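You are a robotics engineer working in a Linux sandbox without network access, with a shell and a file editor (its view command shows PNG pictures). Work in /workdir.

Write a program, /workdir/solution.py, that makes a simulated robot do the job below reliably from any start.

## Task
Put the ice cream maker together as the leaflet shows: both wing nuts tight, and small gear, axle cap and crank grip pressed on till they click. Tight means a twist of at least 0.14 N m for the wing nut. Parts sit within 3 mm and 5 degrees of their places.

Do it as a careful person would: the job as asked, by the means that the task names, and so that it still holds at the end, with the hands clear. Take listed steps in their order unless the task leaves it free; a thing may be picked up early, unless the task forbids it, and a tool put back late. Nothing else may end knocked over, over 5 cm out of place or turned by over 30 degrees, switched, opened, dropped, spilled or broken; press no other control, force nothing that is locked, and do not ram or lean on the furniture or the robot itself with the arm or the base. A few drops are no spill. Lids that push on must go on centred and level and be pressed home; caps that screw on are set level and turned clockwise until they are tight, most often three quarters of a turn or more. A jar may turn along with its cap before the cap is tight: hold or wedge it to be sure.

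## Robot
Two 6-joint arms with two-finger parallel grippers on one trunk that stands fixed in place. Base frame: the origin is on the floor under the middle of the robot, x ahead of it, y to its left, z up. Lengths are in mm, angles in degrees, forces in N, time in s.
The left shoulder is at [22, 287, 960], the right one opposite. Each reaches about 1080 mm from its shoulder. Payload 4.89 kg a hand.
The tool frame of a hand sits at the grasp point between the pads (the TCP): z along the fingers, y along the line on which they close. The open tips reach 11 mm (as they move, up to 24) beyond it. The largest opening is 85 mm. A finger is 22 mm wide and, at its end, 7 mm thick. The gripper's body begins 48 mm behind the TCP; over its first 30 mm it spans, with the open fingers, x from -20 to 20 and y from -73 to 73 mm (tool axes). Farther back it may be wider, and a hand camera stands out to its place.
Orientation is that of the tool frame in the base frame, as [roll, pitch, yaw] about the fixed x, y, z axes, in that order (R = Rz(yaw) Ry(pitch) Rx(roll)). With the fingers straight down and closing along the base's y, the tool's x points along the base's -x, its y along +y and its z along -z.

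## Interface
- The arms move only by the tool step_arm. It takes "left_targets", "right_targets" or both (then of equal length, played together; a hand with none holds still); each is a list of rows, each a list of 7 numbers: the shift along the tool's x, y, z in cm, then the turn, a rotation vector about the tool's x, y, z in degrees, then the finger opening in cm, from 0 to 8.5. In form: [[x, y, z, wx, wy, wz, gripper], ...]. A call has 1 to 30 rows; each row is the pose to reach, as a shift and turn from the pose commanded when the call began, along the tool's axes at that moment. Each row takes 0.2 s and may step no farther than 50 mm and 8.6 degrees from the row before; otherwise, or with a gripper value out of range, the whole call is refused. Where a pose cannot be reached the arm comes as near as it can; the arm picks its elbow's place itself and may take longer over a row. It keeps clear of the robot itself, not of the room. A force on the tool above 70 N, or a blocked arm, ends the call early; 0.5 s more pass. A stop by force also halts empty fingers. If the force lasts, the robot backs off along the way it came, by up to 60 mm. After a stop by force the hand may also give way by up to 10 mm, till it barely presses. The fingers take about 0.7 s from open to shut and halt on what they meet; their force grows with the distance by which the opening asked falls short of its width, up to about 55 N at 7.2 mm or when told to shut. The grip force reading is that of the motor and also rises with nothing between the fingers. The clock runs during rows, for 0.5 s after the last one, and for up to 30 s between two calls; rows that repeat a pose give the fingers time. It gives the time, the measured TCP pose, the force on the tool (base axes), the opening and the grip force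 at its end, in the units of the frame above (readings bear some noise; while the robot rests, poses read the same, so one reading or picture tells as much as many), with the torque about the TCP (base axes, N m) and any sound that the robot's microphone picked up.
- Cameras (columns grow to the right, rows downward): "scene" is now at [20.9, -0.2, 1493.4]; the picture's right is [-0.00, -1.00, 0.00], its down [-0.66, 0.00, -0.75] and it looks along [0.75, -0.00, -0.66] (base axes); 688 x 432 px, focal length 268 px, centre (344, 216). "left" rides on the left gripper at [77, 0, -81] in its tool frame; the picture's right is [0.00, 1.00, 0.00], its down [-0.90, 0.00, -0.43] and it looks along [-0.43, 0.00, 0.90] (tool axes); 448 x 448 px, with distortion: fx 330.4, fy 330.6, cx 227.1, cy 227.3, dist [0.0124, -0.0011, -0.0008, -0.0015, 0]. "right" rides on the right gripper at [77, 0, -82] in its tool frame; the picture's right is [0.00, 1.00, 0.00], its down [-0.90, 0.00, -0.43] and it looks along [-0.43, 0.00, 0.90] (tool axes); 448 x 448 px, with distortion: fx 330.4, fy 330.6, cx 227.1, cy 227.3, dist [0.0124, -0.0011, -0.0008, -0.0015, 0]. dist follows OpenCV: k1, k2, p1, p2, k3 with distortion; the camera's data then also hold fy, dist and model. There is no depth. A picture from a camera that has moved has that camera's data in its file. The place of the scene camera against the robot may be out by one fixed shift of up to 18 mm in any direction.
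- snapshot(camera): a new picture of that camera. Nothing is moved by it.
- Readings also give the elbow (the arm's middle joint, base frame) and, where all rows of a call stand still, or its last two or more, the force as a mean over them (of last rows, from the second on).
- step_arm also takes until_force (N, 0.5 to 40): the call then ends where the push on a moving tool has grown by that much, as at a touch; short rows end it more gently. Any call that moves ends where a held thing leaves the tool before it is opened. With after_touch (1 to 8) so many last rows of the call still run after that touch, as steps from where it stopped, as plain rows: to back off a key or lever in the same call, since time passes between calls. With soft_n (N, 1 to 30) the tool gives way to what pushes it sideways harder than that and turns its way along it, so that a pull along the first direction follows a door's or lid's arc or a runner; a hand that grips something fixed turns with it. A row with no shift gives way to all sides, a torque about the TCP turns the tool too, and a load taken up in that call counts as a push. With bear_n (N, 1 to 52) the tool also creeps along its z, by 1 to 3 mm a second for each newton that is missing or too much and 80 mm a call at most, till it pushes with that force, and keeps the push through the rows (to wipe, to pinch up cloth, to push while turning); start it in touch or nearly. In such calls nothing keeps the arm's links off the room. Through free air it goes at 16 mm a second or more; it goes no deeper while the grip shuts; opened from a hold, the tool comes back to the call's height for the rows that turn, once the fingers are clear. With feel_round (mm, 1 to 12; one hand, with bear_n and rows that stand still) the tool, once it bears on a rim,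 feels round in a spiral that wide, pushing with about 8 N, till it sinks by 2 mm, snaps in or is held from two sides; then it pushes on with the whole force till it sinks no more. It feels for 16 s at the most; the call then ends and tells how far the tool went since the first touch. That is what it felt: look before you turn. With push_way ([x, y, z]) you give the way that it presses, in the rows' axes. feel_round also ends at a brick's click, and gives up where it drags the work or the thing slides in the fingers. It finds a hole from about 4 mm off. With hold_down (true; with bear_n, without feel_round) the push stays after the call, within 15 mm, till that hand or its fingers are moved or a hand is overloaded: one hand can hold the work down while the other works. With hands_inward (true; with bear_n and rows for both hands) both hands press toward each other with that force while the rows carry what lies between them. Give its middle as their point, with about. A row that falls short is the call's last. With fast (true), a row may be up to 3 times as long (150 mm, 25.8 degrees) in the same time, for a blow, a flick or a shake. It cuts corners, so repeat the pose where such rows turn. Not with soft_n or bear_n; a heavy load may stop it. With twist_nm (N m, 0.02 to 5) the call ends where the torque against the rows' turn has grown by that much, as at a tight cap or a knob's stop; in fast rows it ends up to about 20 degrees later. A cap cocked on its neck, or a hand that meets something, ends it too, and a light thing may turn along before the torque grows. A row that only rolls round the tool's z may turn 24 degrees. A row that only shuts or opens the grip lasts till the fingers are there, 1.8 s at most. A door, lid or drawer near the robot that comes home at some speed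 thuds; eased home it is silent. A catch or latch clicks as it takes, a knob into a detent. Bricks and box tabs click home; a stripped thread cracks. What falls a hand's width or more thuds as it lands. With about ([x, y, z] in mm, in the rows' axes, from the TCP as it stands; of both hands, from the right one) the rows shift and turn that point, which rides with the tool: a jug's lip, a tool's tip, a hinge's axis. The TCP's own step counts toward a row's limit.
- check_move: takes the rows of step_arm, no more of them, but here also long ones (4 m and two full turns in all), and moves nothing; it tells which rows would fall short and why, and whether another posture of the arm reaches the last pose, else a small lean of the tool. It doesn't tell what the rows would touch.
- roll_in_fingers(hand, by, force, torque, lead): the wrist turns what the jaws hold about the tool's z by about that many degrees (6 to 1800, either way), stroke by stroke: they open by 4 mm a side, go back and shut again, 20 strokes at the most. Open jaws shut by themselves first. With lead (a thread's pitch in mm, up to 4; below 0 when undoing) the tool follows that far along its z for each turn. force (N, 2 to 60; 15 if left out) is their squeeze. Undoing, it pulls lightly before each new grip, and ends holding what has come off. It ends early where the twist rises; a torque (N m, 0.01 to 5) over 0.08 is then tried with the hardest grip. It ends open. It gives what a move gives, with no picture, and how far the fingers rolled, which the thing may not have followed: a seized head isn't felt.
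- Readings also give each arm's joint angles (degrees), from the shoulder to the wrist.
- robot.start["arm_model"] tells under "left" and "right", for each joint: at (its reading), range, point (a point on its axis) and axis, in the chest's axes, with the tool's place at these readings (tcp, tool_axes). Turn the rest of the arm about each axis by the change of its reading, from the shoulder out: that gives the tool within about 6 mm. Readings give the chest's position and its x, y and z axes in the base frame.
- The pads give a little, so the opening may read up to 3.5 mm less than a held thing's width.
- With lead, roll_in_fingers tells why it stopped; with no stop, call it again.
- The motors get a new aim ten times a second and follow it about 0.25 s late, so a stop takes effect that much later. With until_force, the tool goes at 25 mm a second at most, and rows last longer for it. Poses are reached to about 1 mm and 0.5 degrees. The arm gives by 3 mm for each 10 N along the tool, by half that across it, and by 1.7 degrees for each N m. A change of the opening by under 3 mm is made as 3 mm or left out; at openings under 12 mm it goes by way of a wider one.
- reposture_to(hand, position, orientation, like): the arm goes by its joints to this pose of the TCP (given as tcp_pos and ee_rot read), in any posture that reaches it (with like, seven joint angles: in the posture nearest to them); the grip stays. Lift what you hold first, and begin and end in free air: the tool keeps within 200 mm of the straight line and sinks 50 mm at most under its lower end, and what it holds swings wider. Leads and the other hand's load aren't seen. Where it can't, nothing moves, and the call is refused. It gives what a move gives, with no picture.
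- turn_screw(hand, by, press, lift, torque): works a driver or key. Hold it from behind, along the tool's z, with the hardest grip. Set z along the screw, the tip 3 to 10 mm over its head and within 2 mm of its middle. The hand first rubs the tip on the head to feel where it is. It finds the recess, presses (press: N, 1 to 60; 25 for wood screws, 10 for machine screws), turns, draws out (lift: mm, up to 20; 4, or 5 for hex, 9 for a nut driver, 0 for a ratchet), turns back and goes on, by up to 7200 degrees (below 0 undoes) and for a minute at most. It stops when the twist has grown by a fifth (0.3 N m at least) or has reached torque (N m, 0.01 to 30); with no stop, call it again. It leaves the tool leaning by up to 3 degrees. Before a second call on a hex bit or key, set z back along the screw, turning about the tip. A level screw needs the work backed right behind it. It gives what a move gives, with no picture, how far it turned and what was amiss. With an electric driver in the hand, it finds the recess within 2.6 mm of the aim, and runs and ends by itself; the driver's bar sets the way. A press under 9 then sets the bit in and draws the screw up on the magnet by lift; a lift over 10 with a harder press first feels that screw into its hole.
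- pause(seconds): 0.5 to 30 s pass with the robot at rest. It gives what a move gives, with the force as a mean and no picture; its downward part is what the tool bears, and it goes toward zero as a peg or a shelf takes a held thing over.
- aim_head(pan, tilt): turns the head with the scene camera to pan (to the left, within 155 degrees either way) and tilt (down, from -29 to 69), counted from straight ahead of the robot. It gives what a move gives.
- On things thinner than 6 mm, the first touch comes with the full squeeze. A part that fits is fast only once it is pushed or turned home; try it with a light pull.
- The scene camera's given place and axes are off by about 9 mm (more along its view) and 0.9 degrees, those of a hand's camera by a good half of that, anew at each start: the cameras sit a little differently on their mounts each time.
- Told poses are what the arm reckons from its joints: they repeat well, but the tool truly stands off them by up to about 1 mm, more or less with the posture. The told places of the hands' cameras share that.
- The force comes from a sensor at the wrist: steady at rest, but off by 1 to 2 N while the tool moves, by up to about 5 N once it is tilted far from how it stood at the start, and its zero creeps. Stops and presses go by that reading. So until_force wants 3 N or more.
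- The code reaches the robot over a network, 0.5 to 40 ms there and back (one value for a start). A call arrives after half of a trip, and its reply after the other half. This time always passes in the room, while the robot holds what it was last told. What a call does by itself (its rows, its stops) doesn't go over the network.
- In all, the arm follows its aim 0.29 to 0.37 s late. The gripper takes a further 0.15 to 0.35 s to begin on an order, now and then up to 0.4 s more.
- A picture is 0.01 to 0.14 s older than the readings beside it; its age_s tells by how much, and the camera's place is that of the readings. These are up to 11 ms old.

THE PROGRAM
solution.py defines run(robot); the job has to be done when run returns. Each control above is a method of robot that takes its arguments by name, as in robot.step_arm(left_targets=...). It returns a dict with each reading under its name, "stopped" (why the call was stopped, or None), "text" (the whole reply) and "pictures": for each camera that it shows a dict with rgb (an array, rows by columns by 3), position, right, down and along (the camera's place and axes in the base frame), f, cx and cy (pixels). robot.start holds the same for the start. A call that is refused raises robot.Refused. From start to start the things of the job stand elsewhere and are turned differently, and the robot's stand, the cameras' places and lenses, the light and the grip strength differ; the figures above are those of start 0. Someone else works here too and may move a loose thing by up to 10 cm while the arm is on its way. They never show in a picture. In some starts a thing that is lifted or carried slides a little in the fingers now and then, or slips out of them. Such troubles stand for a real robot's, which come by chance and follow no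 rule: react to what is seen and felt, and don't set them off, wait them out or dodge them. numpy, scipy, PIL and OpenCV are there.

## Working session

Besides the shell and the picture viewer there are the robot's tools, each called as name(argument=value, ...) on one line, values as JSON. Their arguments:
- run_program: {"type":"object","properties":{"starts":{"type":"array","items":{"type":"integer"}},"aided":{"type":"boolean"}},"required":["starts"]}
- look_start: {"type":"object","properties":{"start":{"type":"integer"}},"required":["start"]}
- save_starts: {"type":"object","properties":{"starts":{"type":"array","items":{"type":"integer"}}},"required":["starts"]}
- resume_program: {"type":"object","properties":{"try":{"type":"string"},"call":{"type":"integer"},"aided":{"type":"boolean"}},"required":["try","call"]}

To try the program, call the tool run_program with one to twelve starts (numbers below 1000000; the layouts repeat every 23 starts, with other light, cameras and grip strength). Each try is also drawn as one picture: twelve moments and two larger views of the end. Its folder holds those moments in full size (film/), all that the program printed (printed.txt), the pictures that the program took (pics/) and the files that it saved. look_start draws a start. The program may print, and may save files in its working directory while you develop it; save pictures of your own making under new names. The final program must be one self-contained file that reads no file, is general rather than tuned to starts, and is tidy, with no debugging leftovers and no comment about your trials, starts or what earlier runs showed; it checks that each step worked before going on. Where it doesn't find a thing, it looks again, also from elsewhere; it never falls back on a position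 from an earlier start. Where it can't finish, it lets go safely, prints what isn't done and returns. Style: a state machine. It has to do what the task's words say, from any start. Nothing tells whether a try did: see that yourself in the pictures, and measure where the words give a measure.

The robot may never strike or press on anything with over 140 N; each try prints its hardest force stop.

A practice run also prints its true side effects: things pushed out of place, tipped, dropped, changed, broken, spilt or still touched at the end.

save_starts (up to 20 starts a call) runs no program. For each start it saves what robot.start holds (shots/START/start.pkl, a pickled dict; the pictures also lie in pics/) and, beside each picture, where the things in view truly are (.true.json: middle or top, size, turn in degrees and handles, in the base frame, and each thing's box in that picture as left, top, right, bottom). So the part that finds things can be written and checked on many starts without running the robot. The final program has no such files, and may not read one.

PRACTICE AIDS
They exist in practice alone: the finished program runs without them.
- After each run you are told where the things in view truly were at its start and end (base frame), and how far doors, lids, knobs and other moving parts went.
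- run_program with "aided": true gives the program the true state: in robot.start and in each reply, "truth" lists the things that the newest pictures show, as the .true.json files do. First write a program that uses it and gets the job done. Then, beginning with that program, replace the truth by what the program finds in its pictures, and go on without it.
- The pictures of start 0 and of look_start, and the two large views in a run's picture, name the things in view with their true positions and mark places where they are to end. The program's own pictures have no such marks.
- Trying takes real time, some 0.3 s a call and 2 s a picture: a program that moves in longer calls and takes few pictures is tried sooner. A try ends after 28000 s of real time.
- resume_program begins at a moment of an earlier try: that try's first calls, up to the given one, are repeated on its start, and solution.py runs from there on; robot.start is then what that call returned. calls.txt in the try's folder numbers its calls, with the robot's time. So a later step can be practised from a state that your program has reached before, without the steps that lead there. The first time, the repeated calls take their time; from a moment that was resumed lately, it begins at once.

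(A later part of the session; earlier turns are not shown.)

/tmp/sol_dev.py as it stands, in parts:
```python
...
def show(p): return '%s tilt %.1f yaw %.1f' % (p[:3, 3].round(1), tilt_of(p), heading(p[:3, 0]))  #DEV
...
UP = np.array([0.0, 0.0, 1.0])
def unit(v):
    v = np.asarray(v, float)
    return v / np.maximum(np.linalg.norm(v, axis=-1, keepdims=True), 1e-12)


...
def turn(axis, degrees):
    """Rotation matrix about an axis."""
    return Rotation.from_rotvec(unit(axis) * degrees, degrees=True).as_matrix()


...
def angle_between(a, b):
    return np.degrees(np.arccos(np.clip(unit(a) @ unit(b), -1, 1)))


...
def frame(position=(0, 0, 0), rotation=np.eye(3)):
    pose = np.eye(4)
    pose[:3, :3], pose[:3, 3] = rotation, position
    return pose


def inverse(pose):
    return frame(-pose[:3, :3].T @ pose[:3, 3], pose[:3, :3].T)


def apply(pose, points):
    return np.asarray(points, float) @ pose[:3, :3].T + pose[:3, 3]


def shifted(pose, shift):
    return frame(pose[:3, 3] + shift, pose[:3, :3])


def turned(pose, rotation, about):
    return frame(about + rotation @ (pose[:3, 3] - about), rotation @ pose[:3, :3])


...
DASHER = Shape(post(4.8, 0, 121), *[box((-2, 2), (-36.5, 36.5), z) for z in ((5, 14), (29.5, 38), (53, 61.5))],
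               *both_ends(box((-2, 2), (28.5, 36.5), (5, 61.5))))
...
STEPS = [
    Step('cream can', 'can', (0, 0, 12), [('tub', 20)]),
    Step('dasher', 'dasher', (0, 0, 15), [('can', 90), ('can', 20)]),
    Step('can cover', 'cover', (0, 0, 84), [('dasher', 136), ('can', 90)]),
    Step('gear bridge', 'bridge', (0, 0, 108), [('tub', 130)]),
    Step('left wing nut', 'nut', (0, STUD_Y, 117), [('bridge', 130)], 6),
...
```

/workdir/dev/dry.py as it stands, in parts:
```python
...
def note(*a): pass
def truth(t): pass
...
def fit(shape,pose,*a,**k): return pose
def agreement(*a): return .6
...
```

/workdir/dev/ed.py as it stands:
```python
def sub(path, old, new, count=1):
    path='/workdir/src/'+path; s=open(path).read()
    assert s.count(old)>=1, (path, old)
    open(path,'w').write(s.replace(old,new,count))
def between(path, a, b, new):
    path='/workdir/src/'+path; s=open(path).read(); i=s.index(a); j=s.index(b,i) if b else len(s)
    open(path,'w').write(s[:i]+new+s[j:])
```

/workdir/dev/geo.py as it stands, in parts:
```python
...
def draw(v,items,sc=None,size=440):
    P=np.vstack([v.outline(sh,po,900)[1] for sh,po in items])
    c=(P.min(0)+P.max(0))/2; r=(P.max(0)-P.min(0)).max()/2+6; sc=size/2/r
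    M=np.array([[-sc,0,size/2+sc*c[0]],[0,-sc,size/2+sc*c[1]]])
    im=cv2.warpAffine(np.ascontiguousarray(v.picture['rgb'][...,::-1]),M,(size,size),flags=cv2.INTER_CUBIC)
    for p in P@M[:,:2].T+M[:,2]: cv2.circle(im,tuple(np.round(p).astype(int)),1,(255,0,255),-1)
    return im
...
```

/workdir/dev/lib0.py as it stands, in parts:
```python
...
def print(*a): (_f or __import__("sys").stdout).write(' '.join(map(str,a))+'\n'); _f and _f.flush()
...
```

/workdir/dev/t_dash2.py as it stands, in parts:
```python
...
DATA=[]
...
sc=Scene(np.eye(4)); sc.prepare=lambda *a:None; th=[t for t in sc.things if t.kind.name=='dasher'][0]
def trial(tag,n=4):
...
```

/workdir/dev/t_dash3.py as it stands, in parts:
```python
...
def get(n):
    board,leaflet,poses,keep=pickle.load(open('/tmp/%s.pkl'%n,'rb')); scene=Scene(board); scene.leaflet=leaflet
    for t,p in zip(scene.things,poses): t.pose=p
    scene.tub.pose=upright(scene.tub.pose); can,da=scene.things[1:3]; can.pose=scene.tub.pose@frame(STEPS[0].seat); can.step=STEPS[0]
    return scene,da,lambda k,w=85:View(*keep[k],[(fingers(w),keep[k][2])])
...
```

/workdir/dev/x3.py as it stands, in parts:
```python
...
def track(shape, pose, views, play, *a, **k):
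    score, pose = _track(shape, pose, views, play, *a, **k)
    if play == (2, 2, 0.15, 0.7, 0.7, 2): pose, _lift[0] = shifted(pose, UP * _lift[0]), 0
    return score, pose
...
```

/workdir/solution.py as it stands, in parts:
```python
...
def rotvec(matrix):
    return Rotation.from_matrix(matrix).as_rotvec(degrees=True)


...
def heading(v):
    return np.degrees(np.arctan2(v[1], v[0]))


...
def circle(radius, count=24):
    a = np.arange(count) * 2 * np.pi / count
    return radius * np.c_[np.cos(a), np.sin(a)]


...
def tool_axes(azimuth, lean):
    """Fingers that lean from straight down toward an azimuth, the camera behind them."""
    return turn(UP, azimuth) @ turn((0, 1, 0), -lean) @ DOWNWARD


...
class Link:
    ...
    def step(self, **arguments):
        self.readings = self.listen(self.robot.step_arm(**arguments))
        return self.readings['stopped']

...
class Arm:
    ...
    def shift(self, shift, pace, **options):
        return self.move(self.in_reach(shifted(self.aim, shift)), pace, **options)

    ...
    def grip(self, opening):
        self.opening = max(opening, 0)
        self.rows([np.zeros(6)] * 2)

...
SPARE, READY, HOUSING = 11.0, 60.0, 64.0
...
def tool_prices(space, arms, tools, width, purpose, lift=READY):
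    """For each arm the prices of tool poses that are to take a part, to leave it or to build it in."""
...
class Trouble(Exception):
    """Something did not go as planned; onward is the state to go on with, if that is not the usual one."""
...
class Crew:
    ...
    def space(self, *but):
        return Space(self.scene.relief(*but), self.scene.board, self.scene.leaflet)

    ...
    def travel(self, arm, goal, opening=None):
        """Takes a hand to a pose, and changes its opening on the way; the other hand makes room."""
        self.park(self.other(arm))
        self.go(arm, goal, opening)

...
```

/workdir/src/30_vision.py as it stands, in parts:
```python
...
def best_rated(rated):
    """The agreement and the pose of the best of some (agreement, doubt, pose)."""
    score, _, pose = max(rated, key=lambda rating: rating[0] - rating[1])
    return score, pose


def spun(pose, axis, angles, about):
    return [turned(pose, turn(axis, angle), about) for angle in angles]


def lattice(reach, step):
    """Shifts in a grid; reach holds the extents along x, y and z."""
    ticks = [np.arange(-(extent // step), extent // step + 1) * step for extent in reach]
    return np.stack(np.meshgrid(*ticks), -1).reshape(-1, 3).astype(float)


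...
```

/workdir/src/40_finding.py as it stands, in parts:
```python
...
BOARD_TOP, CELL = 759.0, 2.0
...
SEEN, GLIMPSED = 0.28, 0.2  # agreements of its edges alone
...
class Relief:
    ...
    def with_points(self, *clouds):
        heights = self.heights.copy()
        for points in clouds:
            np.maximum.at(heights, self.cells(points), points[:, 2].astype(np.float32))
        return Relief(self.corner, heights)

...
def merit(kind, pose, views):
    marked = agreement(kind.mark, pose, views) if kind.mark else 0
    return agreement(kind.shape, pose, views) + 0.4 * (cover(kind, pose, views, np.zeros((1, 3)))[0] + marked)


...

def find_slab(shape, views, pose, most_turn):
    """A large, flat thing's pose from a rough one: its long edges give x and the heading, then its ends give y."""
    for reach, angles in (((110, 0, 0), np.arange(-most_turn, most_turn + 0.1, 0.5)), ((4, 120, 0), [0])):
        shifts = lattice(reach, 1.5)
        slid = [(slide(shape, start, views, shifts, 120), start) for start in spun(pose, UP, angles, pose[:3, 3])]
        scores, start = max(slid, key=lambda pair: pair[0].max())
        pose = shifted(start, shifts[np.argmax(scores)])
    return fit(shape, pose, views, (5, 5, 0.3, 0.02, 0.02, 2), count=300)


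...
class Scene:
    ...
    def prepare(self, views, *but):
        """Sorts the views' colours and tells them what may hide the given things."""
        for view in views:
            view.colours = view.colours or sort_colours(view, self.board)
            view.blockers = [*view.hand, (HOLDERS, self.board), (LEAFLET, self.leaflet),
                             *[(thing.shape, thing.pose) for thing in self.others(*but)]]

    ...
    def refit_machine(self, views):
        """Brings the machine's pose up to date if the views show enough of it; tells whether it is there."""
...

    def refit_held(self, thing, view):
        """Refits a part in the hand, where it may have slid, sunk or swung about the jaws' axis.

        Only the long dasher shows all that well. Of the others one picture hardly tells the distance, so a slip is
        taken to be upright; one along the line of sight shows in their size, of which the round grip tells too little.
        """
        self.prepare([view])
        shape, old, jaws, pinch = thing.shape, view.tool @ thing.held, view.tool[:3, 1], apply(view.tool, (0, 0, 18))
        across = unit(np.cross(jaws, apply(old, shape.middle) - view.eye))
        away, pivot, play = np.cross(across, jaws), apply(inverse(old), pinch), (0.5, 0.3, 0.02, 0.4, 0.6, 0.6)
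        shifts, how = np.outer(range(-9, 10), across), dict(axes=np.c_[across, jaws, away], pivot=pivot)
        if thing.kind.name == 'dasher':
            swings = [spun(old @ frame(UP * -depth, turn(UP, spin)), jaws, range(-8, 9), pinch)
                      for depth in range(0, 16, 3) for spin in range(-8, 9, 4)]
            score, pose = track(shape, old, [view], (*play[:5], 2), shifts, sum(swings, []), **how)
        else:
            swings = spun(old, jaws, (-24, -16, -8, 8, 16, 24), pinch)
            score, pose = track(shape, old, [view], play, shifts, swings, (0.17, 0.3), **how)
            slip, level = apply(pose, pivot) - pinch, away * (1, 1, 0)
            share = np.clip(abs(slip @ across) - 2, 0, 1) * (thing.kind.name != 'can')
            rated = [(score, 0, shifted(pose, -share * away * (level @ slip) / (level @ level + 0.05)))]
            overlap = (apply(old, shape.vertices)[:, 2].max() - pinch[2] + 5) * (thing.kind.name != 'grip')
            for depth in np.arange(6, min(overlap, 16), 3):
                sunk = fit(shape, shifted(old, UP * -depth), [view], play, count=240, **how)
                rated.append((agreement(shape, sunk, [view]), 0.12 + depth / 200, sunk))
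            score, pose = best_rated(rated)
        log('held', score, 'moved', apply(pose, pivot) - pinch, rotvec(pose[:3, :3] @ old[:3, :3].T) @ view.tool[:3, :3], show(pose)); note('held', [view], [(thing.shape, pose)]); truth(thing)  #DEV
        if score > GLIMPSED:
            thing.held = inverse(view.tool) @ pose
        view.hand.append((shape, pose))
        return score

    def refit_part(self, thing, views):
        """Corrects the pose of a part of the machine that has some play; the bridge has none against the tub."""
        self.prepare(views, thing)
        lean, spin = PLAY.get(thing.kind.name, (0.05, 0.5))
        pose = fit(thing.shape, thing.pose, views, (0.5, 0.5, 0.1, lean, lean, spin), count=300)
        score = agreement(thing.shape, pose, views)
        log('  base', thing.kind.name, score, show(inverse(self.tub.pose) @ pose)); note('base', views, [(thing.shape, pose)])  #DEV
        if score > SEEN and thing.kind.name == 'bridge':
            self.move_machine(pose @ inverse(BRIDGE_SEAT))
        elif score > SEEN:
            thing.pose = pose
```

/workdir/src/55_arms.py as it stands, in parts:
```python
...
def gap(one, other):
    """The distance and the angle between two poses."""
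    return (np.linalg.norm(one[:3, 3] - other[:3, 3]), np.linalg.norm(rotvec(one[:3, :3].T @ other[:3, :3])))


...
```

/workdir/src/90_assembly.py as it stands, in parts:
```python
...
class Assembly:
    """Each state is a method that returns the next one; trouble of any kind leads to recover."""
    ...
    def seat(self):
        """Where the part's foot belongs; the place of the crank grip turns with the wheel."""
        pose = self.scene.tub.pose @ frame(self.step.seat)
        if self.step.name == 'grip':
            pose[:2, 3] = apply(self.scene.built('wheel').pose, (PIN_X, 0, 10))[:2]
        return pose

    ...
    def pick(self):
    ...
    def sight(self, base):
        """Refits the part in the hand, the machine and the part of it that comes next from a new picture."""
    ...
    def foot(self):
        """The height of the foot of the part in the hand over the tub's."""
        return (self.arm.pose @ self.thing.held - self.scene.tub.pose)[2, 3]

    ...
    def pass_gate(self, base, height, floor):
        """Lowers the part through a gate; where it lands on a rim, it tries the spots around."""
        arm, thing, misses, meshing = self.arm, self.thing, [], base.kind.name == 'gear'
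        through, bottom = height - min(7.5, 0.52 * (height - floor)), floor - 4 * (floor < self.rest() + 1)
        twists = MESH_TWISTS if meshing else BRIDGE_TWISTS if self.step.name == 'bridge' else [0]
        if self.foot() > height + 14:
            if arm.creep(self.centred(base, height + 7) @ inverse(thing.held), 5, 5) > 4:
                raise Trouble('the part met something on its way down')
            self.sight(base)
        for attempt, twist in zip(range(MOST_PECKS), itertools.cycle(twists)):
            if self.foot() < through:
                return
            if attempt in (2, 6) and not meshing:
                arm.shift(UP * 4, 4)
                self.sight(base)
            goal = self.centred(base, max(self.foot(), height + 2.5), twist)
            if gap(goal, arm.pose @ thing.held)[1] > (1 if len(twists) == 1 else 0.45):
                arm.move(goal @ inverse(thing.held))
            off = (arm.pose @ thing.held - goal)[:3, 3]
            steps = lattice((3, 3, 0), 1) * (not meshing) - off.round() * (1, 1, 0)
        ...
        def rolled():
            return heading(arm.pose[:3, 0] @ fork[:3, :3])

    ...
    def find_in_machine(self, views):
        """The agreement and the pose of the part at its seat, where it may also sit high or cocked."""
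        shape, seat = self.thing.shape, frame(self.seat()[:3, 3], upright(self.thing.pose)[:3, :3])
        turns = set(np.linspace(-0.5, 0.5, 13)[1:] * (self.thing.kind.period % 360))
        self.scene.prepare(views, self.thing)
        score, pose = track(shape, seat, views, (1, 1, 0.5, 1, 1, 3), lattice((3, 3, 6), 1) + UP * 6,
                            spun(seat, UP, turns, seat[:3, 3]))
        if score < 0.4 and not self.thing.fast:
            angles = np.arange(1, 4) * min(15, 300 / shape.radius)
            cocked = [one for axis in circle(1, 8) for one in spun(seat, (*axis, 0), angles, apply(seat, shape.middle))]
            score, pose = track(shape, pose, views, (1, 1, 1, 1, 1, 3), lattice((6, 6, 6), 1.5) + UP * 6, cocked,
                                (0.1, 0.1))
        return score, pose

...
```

```bash
cd /workdir && cat > /tmp/d.py <<'EOF'
exec(open('/workdir/dev/t_dash2.py').read().split("def trial")[0])
rng=np.random.default_rng(0)
for name,view,true in DATA:
    for j in range(4):
        a,x,z,sp=(rng.uniform(-5,5),rng.uniform(-6,6),rng.uniform(0,12)*(rng.random()<.5),rng.uniform(-7,7)) if j else (0,0,0,0)
        if j==1: a=x=z=0
        tool=view.tool; pose=shifted(turned(tool@true@frame(rotation=turn(UP,sp)),turn(tool[:3,1],a),apply(tool,(0,0,18))),x*unit(np.cross(tool[:3,1],UP))+UP*z)
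        th.held=inverse(tool)@pose; view.hand=view.hand[:1]; s=sc.refit_held(th,view); e=(tool@th.held-tool@true)[:3,3]
        if j==0: s0=s
        if np.hypot(*e[:2])>3 or abs(e[2])>3: print(name,j,'inj',np.round((a,x,z,sp),1),'err',e.round(1),'ang %.1f'%gap(th.held,true)[1],'score %.2f'%s,'true %.2f'%s0)
EOF
OMP_NUM_THREADS=1 python3 /tmp/d.py; sed -n '/^class View/,/^def fit/p' src/30_vision.py
```

```text
298 3 inj [-1.2  6.   0.   2.1] err [-7.9 -2.1  0. ] ang 2.4 score 0.20 true 0.36
299 3 inj [ 0.7 -2.1  7.1 -1.5] err [-18.9  -6.2   2.9] ang 11.9 score 0.40 true 0.40
299 3 inj [-3.5 -0.6  9.6 -6.3] err [-20.9  -4.6   2.9] ang 13.4 score 0.44 true 0.40
300 3 inj [ 2.3  2.5 11.2  3.2] err [0.5 0.9 4.3] ang 0.5 score 0.37 true 0.38
301 2 inj [ 1.1 -5.7  8.6  3.6] err [0.7 0.4 3.6] ang 0.5 score 0.33 true 0.36
302 2 inj [-2.6  4.7  2.7 -3. ] err [-4.1  1.  -1.1] ang 5.6 score 0.30 true 0.32
302 2 inj [ 0.5  1.1 10.2 -1.3] err [ 0.2 -0.4  3.8] ang 0.8 score 0.38 true 0.33
302 3 inj [ 4.1 -5.5  9.9  4.6] err [ 0.1 -0.6 -4.3] ang 1.8 score 0.33 true 0.33
304 2 inj [-3.3 -1.3  0.   1.1] err [-2.8 -2.3 -5.1] ang 0.8 score 0.32 true 0.32
305 1 inj [ 0.   0.   0.  -5.8] err [ 0.9  0.1 -5.4] ang 1.7 score 0.28 true 0.35
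305 2 inj [ 2.1 -0.5  0.  -5.7] err [ 1.2  0.2 -5.4] ang 1.5 score 0.32 true 0.37
306 2 inj [ 3.  -2.1  9.6 -1.9] err [0.8 0.4 3.6] ang 0.8 score 0.47 true 0.48
307 2 inj [4.8 4.1 0.  6.6] err [ 0.   2.1 -9.1] ang 2.2 score 0.33 true 0.47
307 2 inj [-1.1 -5.1  5.7 -1.1] err [-18.   -3.9  -4.7] ang 10.6 score 0.37 true 0.48
308 2 inj [ 3.3  0.4  0.  -2.1] err [-0.   0.2 -5.9] ang 1.7 score 0.31 true 0.35
308 3 inj [-1.7 -3.9  8.1 -2.4] err [-18.9  -5.    5.7] ang 12.4 score 0.29 true 0.35
311 1 inj [ 0.   0.   0.  -4.7] err [-18.3  -1.2   1.4] ang 12.2 score 0.33 true 0.33
311 3 inj [-4.9  2.6  0.   1.6] err [ 0.6 -0.5 -3.7] ang 0.3 score 0.29 true 0.33
311 2 inj [ 4.2 -4.2  0.  -5.1] err [ -6.4  -0.1 -15.1] ang 11.0 score 0.31 true 0.36
311 3 inj [-1.9  2.6 10.8 -3.7] err [ 0.2 -0.7 -4.8] ang 0.6 score 0.32 true 0.36
class View:
    """A picture with its camera's pose; blockers are (shape, pose) pairs that may hide things."""

    def __init__(self, picture, pose, tool=None, hand=()):
        self.picture, self.pose, self.tool, self.hand, self.blockers = picture, pose, tool, list(hand), list(hand)
        self.rgb, self.colours = np.asarray(picture['rgb'], np.float32), None
        self.focal = np.array([picture['f'], picture.get('fy', picture['f'])], float)
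        self.centre = np.array([picture['cx'], picture['cy']], float)
        self.lens = np.array(picture.get('dist', np.zeros(5)), float)
        self.size = np.array(self.rgb.shape[1::-1])
        self.smooth = cv2.GaussianBlur(self.rgb, (0, 0), 0.6)
        level = self.smooth.mean(axis=2, keepdims=True) + 40
        dx, dy = (cv2.Scharr(self.smooth, -1, *order) / (32 * level) for order in ((1, 0), (0, 1)))
        lines = np.stack([dot(dx, dx), dot(dx, dy), dot(dy, dy)], -1)
        self.lines = cv2.GaussianBlur(lines / (lines[..., :1] + lines[..., 2:] + 0.05 ** 2), (0, 0), 0.8)

    @property
    def eye(self):
        return self.pose[:3, 3]

    def project(self, points):
        """Pixels and depths of points in the base frame."""
        local = (np.asarray(points, float) - self.eye) @ self.pose[:3, :3]
        depth = np.maximum(local[..., 2], 1.0)
        x, y = local[..., 0] / depth, local[..., 1] / depth
        k1, k2, p1, p2, _ = self.lens
        near = x * x + y * y < 2
        r2 = near * (x * x + y * y)
        gain = 1 + r2 * (k1 + k2 * r2)
        u = x * gain + near * (2 * p1 * x * y + p2 * (r2 + 2 * x * x))
        v = y * gain + near * (2 * p2 * x * y + p1 * (r2 + 2 * y * y))
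        return np.stack([u, v], -1) * self.focal + self.centre, depth

    def inside(self, pixels, margin=3):
        return np.all((pixels > margin) & (pixels < self.size - 1 - margin), axis=-1)

    def sample(self, pixels):
        return cv2.remap(self.smooth, pixels.astype(np.float32), None, cv2.INTER_CUBIC,
                         borderMode=cv2.BORDER_REPLICATE)

    def hidden(self, points, things):
        """Which points lie behind a face of the given (shape, pose) pairs."""
        rays = points - self.eye
        length = np.linalg.norm(rays, axis=1)
        rays = rays / length[:, None]
        covered = np.zeros(len(points), bool)
        for shape, pose in things:
            to_middle = apply(pose, shape.middle) - self.eye
            along = np.clip(rays @ to_middle, 0, length)
            close = np.linalg.norm(rays * along[:, None] - to_middle, axis=1) < shape.radius
            close = np.flatnonzero(close & ~covered)
            if len(close) == 0:
                continue
            eye = apply(inverse(pose), self.eye)
            front = shape.facing(eye)
            a, b, c = shape.vertices[shape.faces[front].T] - eye
            local = rays[close] @ pose[:3, :3]
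            ray, face = np.nonzero((local @ np.cross(a, b).T < 0) & (local @ np.cross(b, c).T < 0)
                                   & (local @ np.cross(c, a).T < 0))
            normal = shape.normals[front][face]
            reach = np.einsum('ij,ij->i', normal, a[face]) / np.einsum('ij,ij->i', normal, local[ray])
            covered[close[ray[reach < length[close[ray]] - 0.4]]] = True
        return covered

    def outline(self, shape, pose, count=160):
        """Points on the lines that a shape would show: places, pixels, normals in the picture."""
        front = shape.facing(apply(inverse(pose), self.eye))[shape.sides]
        lines = shape.edges[(front[:, 0] != front[:, 1]) | (shape.sharp & front[:, 0])]
        ends = apply(pose, shape.vertices)[lines]
        pixels, _ = self.project(ends)
        step = pixels[:, 1] - pixels[:, 0]
        length = np.clip(np.linalg.norm(step, axis=1), 1e-6, 500)
        total = np.cumsum(length)
        count = int(min(count, total[-1] / 1.5)) + 1
        spot = (np.arange(count) + 0.5) * total[-1] / count
        line = np.searchsorted(total, spot)
        share = 1 - (total[line] - spot) / length[line]
        points = ends[line, 0] + share[:, None] * (ends[line, 1] - ends[line, 0])
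        pixels, depth = self.project(points)
        keep = self.inside(pixels) & (depth > 20)
        keep[keep] = ~self.hidden(points[keep], [(shape, pose)] + self.blockers)
        return points[keep], pixels[keep], unit(step[line[keep]][:, ::-1] * (1, -1))

    def edge_profile(self, pixels, normals, reach):
        """Offsets along the normals, and how strongly a line runs across each offset."""
        offsets = np.arange(-2 * reach - 1, 2 * reach + 2) / 2
        spots = pixels[:, None] + offsets[:, None] * normals[:, None]
        side = normals[:, None, ::-1] * (0.8, -0.8)
        one, other = self.sample(spots + side), self.sample(spots - side)
        mean = (one + other) / 2
        across = np.linalg.norm(mean[:, 2:] - mean[:, :-2], axis=2)
        lengthwise = np.linalg.norm(one - other, axis=2)[:, 1:-1] / 1.6
        return offsets[1:-1], np.maximum(across - lengthwise, 0) / (mean[:, 1:-1].mean(axis=2) + 40)

    def edges_near(self, pixels, normals, reach):
        """For each outline point, the offset of the likeliest edge and its trust from 0 to 1."""
        offsets, strength = self.edge_profile(pixels, normals, reach)
        before, here, after = strength[:, :-2], strength[:, 1:-1], strength[:, 2:]
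        trust = (here >= before) * (here >= after) * here ** 2 / (here ** 2 + 0.07 ** 2)
        best = np.argmax(trust * here ** 0.3 * np.exp(-(offsets[1:-1] / reach) ** 2), axis=1)
        before, here, after, trust = (a[np.arange(len(best)), best] for a in (before, here, after, trust))
        nudge = 0.25 * (after - before) / np.maximum(2 * here - before - after, 1e-6)
        return offsets[1:-1][best] + np.clip(nudge, -0.25, 0.25), trust

    def gradient(self, points, normals):
        """How far each point's pixel goes along its normal for a shift of the point."""
        local = (points - self.eye) @ self.pose[:3, :3]
        slope = np.c_[normals, -np.einsum('ij,ij->i', normals, local[:, :2]) / local[:, 2]]
        return slope * (self.focal[0] / local[:, 2:]) @ self.pose[:3, :3].T


def nudged(pose, numbers, about):
    """A pose after a shift and a turn about a point, given as six numbers."""
    return shifted(turned(pose, Rotation.from_rotvec(numbers[3:], degrees=True).as_matrix(), about), numbers[:3])


def sightings(view, shape, pose, reach, count):
    """Outline points, their offsets to the nearest edges, these edges' weights and the slopes."""
    points, pixels, normals = view.outline(shape, pose, count)
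    if len(points) < 4:
        return np.zeros((0, 3)), np.zeros(0), np.zeros(0), np.zeros((0, 3))
    offsets, trust = view.edges_near(pixels, normals, reach)
    return points, offsets, trust * min(2, 80 / len(points)), view.gradient(points, normals)


def slopes(points, gradient, about):
    return np.c_[gradient, np.radians(np.cross(points - about, gradient))]


def robust_step(matrix, offsets, weights, stiffness, so_far, reach):
    """The least-squares step that heeds the edges that agree, against a spring to the first guess."""
    step = np.zeros(matrix.shape[1])
    for scale in np.geomspace(reach, reach / 4, 6):
        heed = weights / (1 + ((offsets - matrix @ step) / scale) ** 2)
        step = np.linalg.solve(matrix.T @ (matrix * heed[:, None]) + stiffness,
                               matrix.T @ (heed * offsets) - stiffness @ so_far)
    return step


def fit(shape, pose, views, play, reaches=(4, 3, 2, 2), count=160, axes=np.eye(3), pivot=None):
```

```bash
cd /workdir && python3 - <<'EOF'
exec(open('/workdir/dev/ed.py').read())
between('40_finding.py',"        if thing.kind.name == 'dasher':\n            swings","        else:\n            swings = spun(old, jaws, (-24",'''        if thing.kind.name == 'dasher':
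            rated = []
            for depth in range(0, 16, 3):
                sunk = shifted(old, UP * -depth)
                swings = [spun(sunk @ frame(rotation=turn(UP, spin)), jaws, range(-6, 7), pinch) for spin in SPINS]
                score, pose = track(shape, sunk, [view], (*play[:5], 2), shifts, sum(swings, []), **how)
                rated.append((score, depth * KD + angle_between(pose[:3, 2], old[:3, 2]) * KA, pose))
            score, pose = best_rated(rated)
''')
EOF
cat > /tmp/e.py <<'EOF'
exec(open('/workdir/dev/t_dash2.py').read().split("if __name__=='__main__': trial")[0])
for a in sys.argv[1:]:
    SPINS,KD,KA=eval(a); trial(a)
EOF
export OMP_NUM_THREADS=1; python3 /tmp/e.py "(-8,-4,0,4,8),0.004,0.012" "(-5,0,5),0.004,0.012" & python3 /tmp/e.py "(-8,-4,0,4,8),0.007,0.012" "(-8,-4,0,4,8),0.004,0.02"; wait
```

```text
(-8,-4,0,4,8),0.007,0.012 undisturbed max [2.5  0.33 1.41] score [0.32 0.36] | spun max [2.53 2.41 1.87] | disturbed xy pct50,75,90,100 [ 1.07  1.8   2.2  20.68] z [1.06 1.69 3.55 6.94] ang [0.55 1.25] 29s
(-8,-4,0,4,8),0.004,0.012 undisturbed max [2.5  0.33 1.41] score [0.32 0.36] | spun max [2.53 2.41 1.87] | disturbed xy pct50,75,90,100 [ 1.07  1.63  2.2  20.68] z [0.95 1.44 3.35 6.94] ang [0.5  1.25] 29s
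(-5,0,5),0.004,0.012 undisturbed max [2.5  0.33 1.41] score [0.32 0.36] | spun max [2.57 0.33 1.57] | disturbed xy pct50,75,90,100 [ 1.03  1.9   2.26 22.33] z [1.24 1.86 3.55 8.75] ang [0.48 1.33] 21s
(-8,-4,0,4,8),0.004,0.02 undisturbed max [2.5  0.33 1.41] score [0.32 0.36] | spun max [2.53 2.41 1.87] | disturbed xy pct50,75,90,100 [ 1.07  1.63  2.2  20.68] z [0.95 1.44 3.35 6.94] ang [0.5  1.25] 28s
```

```bash
cd /workdir && cat > dev/t_lean.py <<'EOF'
exec(open('/workdir/dev/t_dash3.py').read().split("if __name__=='__main__':\n    scene")[0])
def log(*a): pass
def leanings(seat):
    return [seat @ frame(rotation=turn(UP, yaw)) @ frame((17 - 61 * np.sin(np.radians(tilt)), 0, 1), turn((0, 1, 0), tilt))
            for yaw in range(0, 360, 10) for tilt in range(6, 38, 4)]
ims=[]
for n,ks in (('053_start315',(95,97)),('050_start303',(97,99)),('050_start305',(123,125))):
    scene,da,V=get(n); da.pose=None; views=[V(k) for k in ks]; scene.refit_machine(views); scene.prepare(views); seat=scene.tub.pose@frame(STEPS[1].seat); t0=time.time()
    s,p=track(DASHER,seat,views,(1,1,1,1,1,3),lattice((6,6,3),1.5)+UP*3,leanings(seat),(0.1,0.1))
    print(n,round(s,2),show(inverse(seat)@p),'%.1fs'%(time.time()-t0),'merit',merit(da.kind,p,views)); ims+=[draw(v,[(DASHER,p)],300,30) for v in views]
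cv2.imwrite('/tmp/n.png',np.hstack(ims))
EOF
python3 dev/t_lean.py
```

```text
053_start315 0.58 [-0.2  0.2  1.6] tilt 14.5 yaw 3.1 1.0s merit 0.6931175195965211
050_start303 0.27 [ 0.9  9.2 -1.5] tilt 23.5 yaw 165.3 0.9s merit 0.2928913709803227
050_start305 0.17 [-0.3 -1.2 -0. ] tilt 0.7 yaw -4.1 0.9s merit 0.260734650905122
```

View /tmp/n.png

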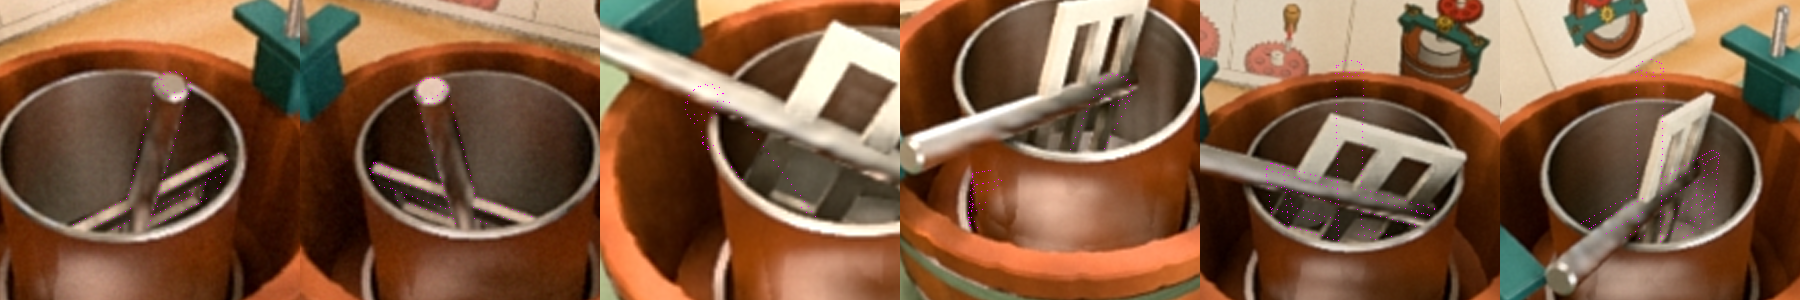

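```bash
cd /workdir && python3 - <<'EOF'
exec(open('/workdir/dev/ed.py').read())
between('40_finding.py',"    def refit_held(self","    def refit_part(self",'''    def refit_held(self, thing, view):
        """Refits a part in the hand, where it may have slid, sunk or swung about the jaws' axis.

        Only the long dasher shows all that well, and its shaft may also have rolled. Of the others one picture hardly
        tells the distance, so a slip is taken to be upright; one along the line of sight shows in their size, of which
        the round grip tells too little.
        """
        self.prepare([view])
        shape, old, jaws, pinch = thing.shape, view.tool @ thing.held, view.tool[:3, 1], apply(view.tool, (0, 0, 18))
        across = unit(np.cross(jaws, apply(old, shape.middle) - view.eye))
        away, pivot, play = np.cross(across, jaws), apply(inverse(old), pinch), (0.5, 0.3, 0.02, 0.4, 0.6, 0.6)
        shifts, how = np.outer(range(-9, 10), across), dict(axes=np.c_[across, jaws, away], pivot=pivot)
        if thing.kind.name == 'dasher':
            rated = []
            for depth in range(0, 16, 3):
                sunk = shifted(old, UP * -depth)
                swings = [one for rolled in spun(sunk, sunk[:3, 2], range(-8, 9, 4), sunk[:3, 3])
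                          for one in spun(rolled, jaws, range(-6, 7), pinch)]
                score, pose = track(shape, sunk, [view], (*play[:5], 2), shifts, swings, **how)
                rated.append((score, depth / 250 + angle_between(pose[:3, 2], old[:3, 2]) / 80, pose))
        else:
            swings = spun(old, jaws, (-24, -16, -8, 8, 16, 24), pinch)
            score, pose = track(shape, old, [view], play, shifts, swings, (0.17, 0.3), **how)
            slip, level = apply(pose, pivot) - pinch, away * (1, 1, 0)
            share = np.clip(abs(slip @ across) - 2, 0, 1) * (thing.kind.name != 'can')
            rated = [(score, 0, shifted(pose, -share * away * (level @ slip) / (level @ level + 0.05)))]
            overlap = (apply(old, shape.vertices)[:, 2].max() - pinch[2] + 5) * (thing.kind.name != 'grip')
            for depth in np.arange(6, min(overlap, 16), 3):
                sunk = fit(shape, shifted(old, UP * -depth), [view], play, count=240, **how)
                rated.append((agreement(shape, sunk, [view]), 0.12 + depth / 200, sunk))
        score, pose = best_rated(rated)
        log('held', score, 'moved', apply(pose, pivot) - pinch, rotvec(pose[:3, :3] @ old[:3, :3].T) @ view.tool[:3, :3], show(pose)); note('held', [view], [(thing.shape, pose)]); truth(thing)  #DEV
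        if score > GLIMPSED:
            thing.held = inverse(view.tool) @ pose
        view.hand.append((shape, pose))
        return score

''')
sub('40_finding.py','''def find_slab(''','''def leanings(seat):
    """The poses in which the dasher leans in the can, the top of its blade on the wall."""
    return [seat @ frame(rotation=turn(UP, yaw)) @ frame((17 - 61 * tipped[0, 2], 0, 0), tipped)
            for yaw in range(0, 360, 10) for tilt in range(6, 38, 4) for tipped in [turn((0, 1, 0), tilt)]]


def find_slab(''')
sub('90_assembly.py','''            cocked = [one for axis in circle(1, 8) for one in spun(seat, (*axis, 0), angles, apply(seat, shape.middle))]
''','''            cocked = [one for axis in circle(1, 8) for one in spun(seat, (*axis, 0), angles, apply(seat, shape.middle))]
            cocked += leanings(seat) if self.step.name == 'dasher' else []
''')
sub('90_assembly.py','''                raise Trouble('the part met something on its way down')
            self.sight(base)
''','''                raise Trouble('the part met something on its way down')
            self.sight(base)
        elif self.step.name == 'dasher':
            self.sight(base)
''')
EOF
cat > dev/x5.py <<'EOF'
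MOST_SETBACKS = 8
del STEPS[6:]; del STEPS[2:4]
_let_go, _plan, _n, _drops = Assembly.let_go, Assembly.plan, [0], Counter()
def _rng(self, k=0): return np.random.default_rng(int(abs(self.scene.board[:2, 3]).sum() * 1000) + k)
def let_go(self):
    if self.step.name == 'dasher' and not _n[0] and self.foot() < 30:
        _n[0] = 1; rng = _rng(self); across = (self.arm.pose @ self.thing.held)[:3, 0] * rng.choice((-1, 1)); kind = rng.random() < .5
        log('INJECT lean', 'off socket' if kind else 'in socket')
        if kind: self.arm.shift(UP * 9, 5)
        self.arm.shift(across * (rng.uniform(6, 13) if kind else 10), 3)
    _let_go(self)
Assembly.let_go = let_go
def plan(self):
    state = _plan(self)
    if self.step.name == 'nut' and not self.hop.landing:
        if _drops[self.step.title] >= 1:
            log('NUT READY'); self.thing.step, self.thing.done = self.step, True
            self.thing.pose = self.seat()
            self.thing.parked = self.hop.start
            self.scene.ground = self.scene.ground.with_points(apply(self.hop.start, self.thing.skin))
            return self.choose
        return self.test_drop
    return state
Assembly.plan = plan
def test_drop(self):
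    self.pick(); _drops[self.step.title] += 1; rng = _rng(self, sum(_drops.values())); space = self.crew.space(); tub = self.scene.tub.pose[:3, 3]
    for _ in range(200):
        k = rng.integers(3)
        spot = (apply(self.scene.board, (rng.uniform(150, 165), self.arm.side * rng.uniform(0, 380), 0)), apply(self.scene.board, (-rng.uniform(135, 152), self.arm.side * rng.uniform(0, 380), 0)), tub + turn(UP, rng.uniform(0, 360)) @ (rng.uniform(110, 135), 0, 0))[k]
        tool = frame(np.append(spot[:2], BOARD_TOP + 55), tool_axes(heading(spot - self.arm.base) + rng.uniform(-50, 50), rng.uniform(25, 55)))
        if np.isfinite(tool_prices(space, [self.arm], tool[None], 14, 'take')[0, 0]): break
    log('INJECT drop', k, spot.round()); self.crew.travel(self.arm, tool); self.arm.grip(30)
    raise Trouble('test drop')
Assembly.test_drop = test_drop
EOF
python3 dev/build.py && python3 dev/dry.py 3 2>&1 | tail -5; python3 dev/exp.py dev/x5.py && python3 -m py_compile solution.py
```

```text
2175 lines
The left wing nut has borne 0.30 N m.
The right wing nut has borne 0.30 N m.
The ice cream maker is put together.
3 time 822.6 calls 439 cpu 29 hops 14 []
```

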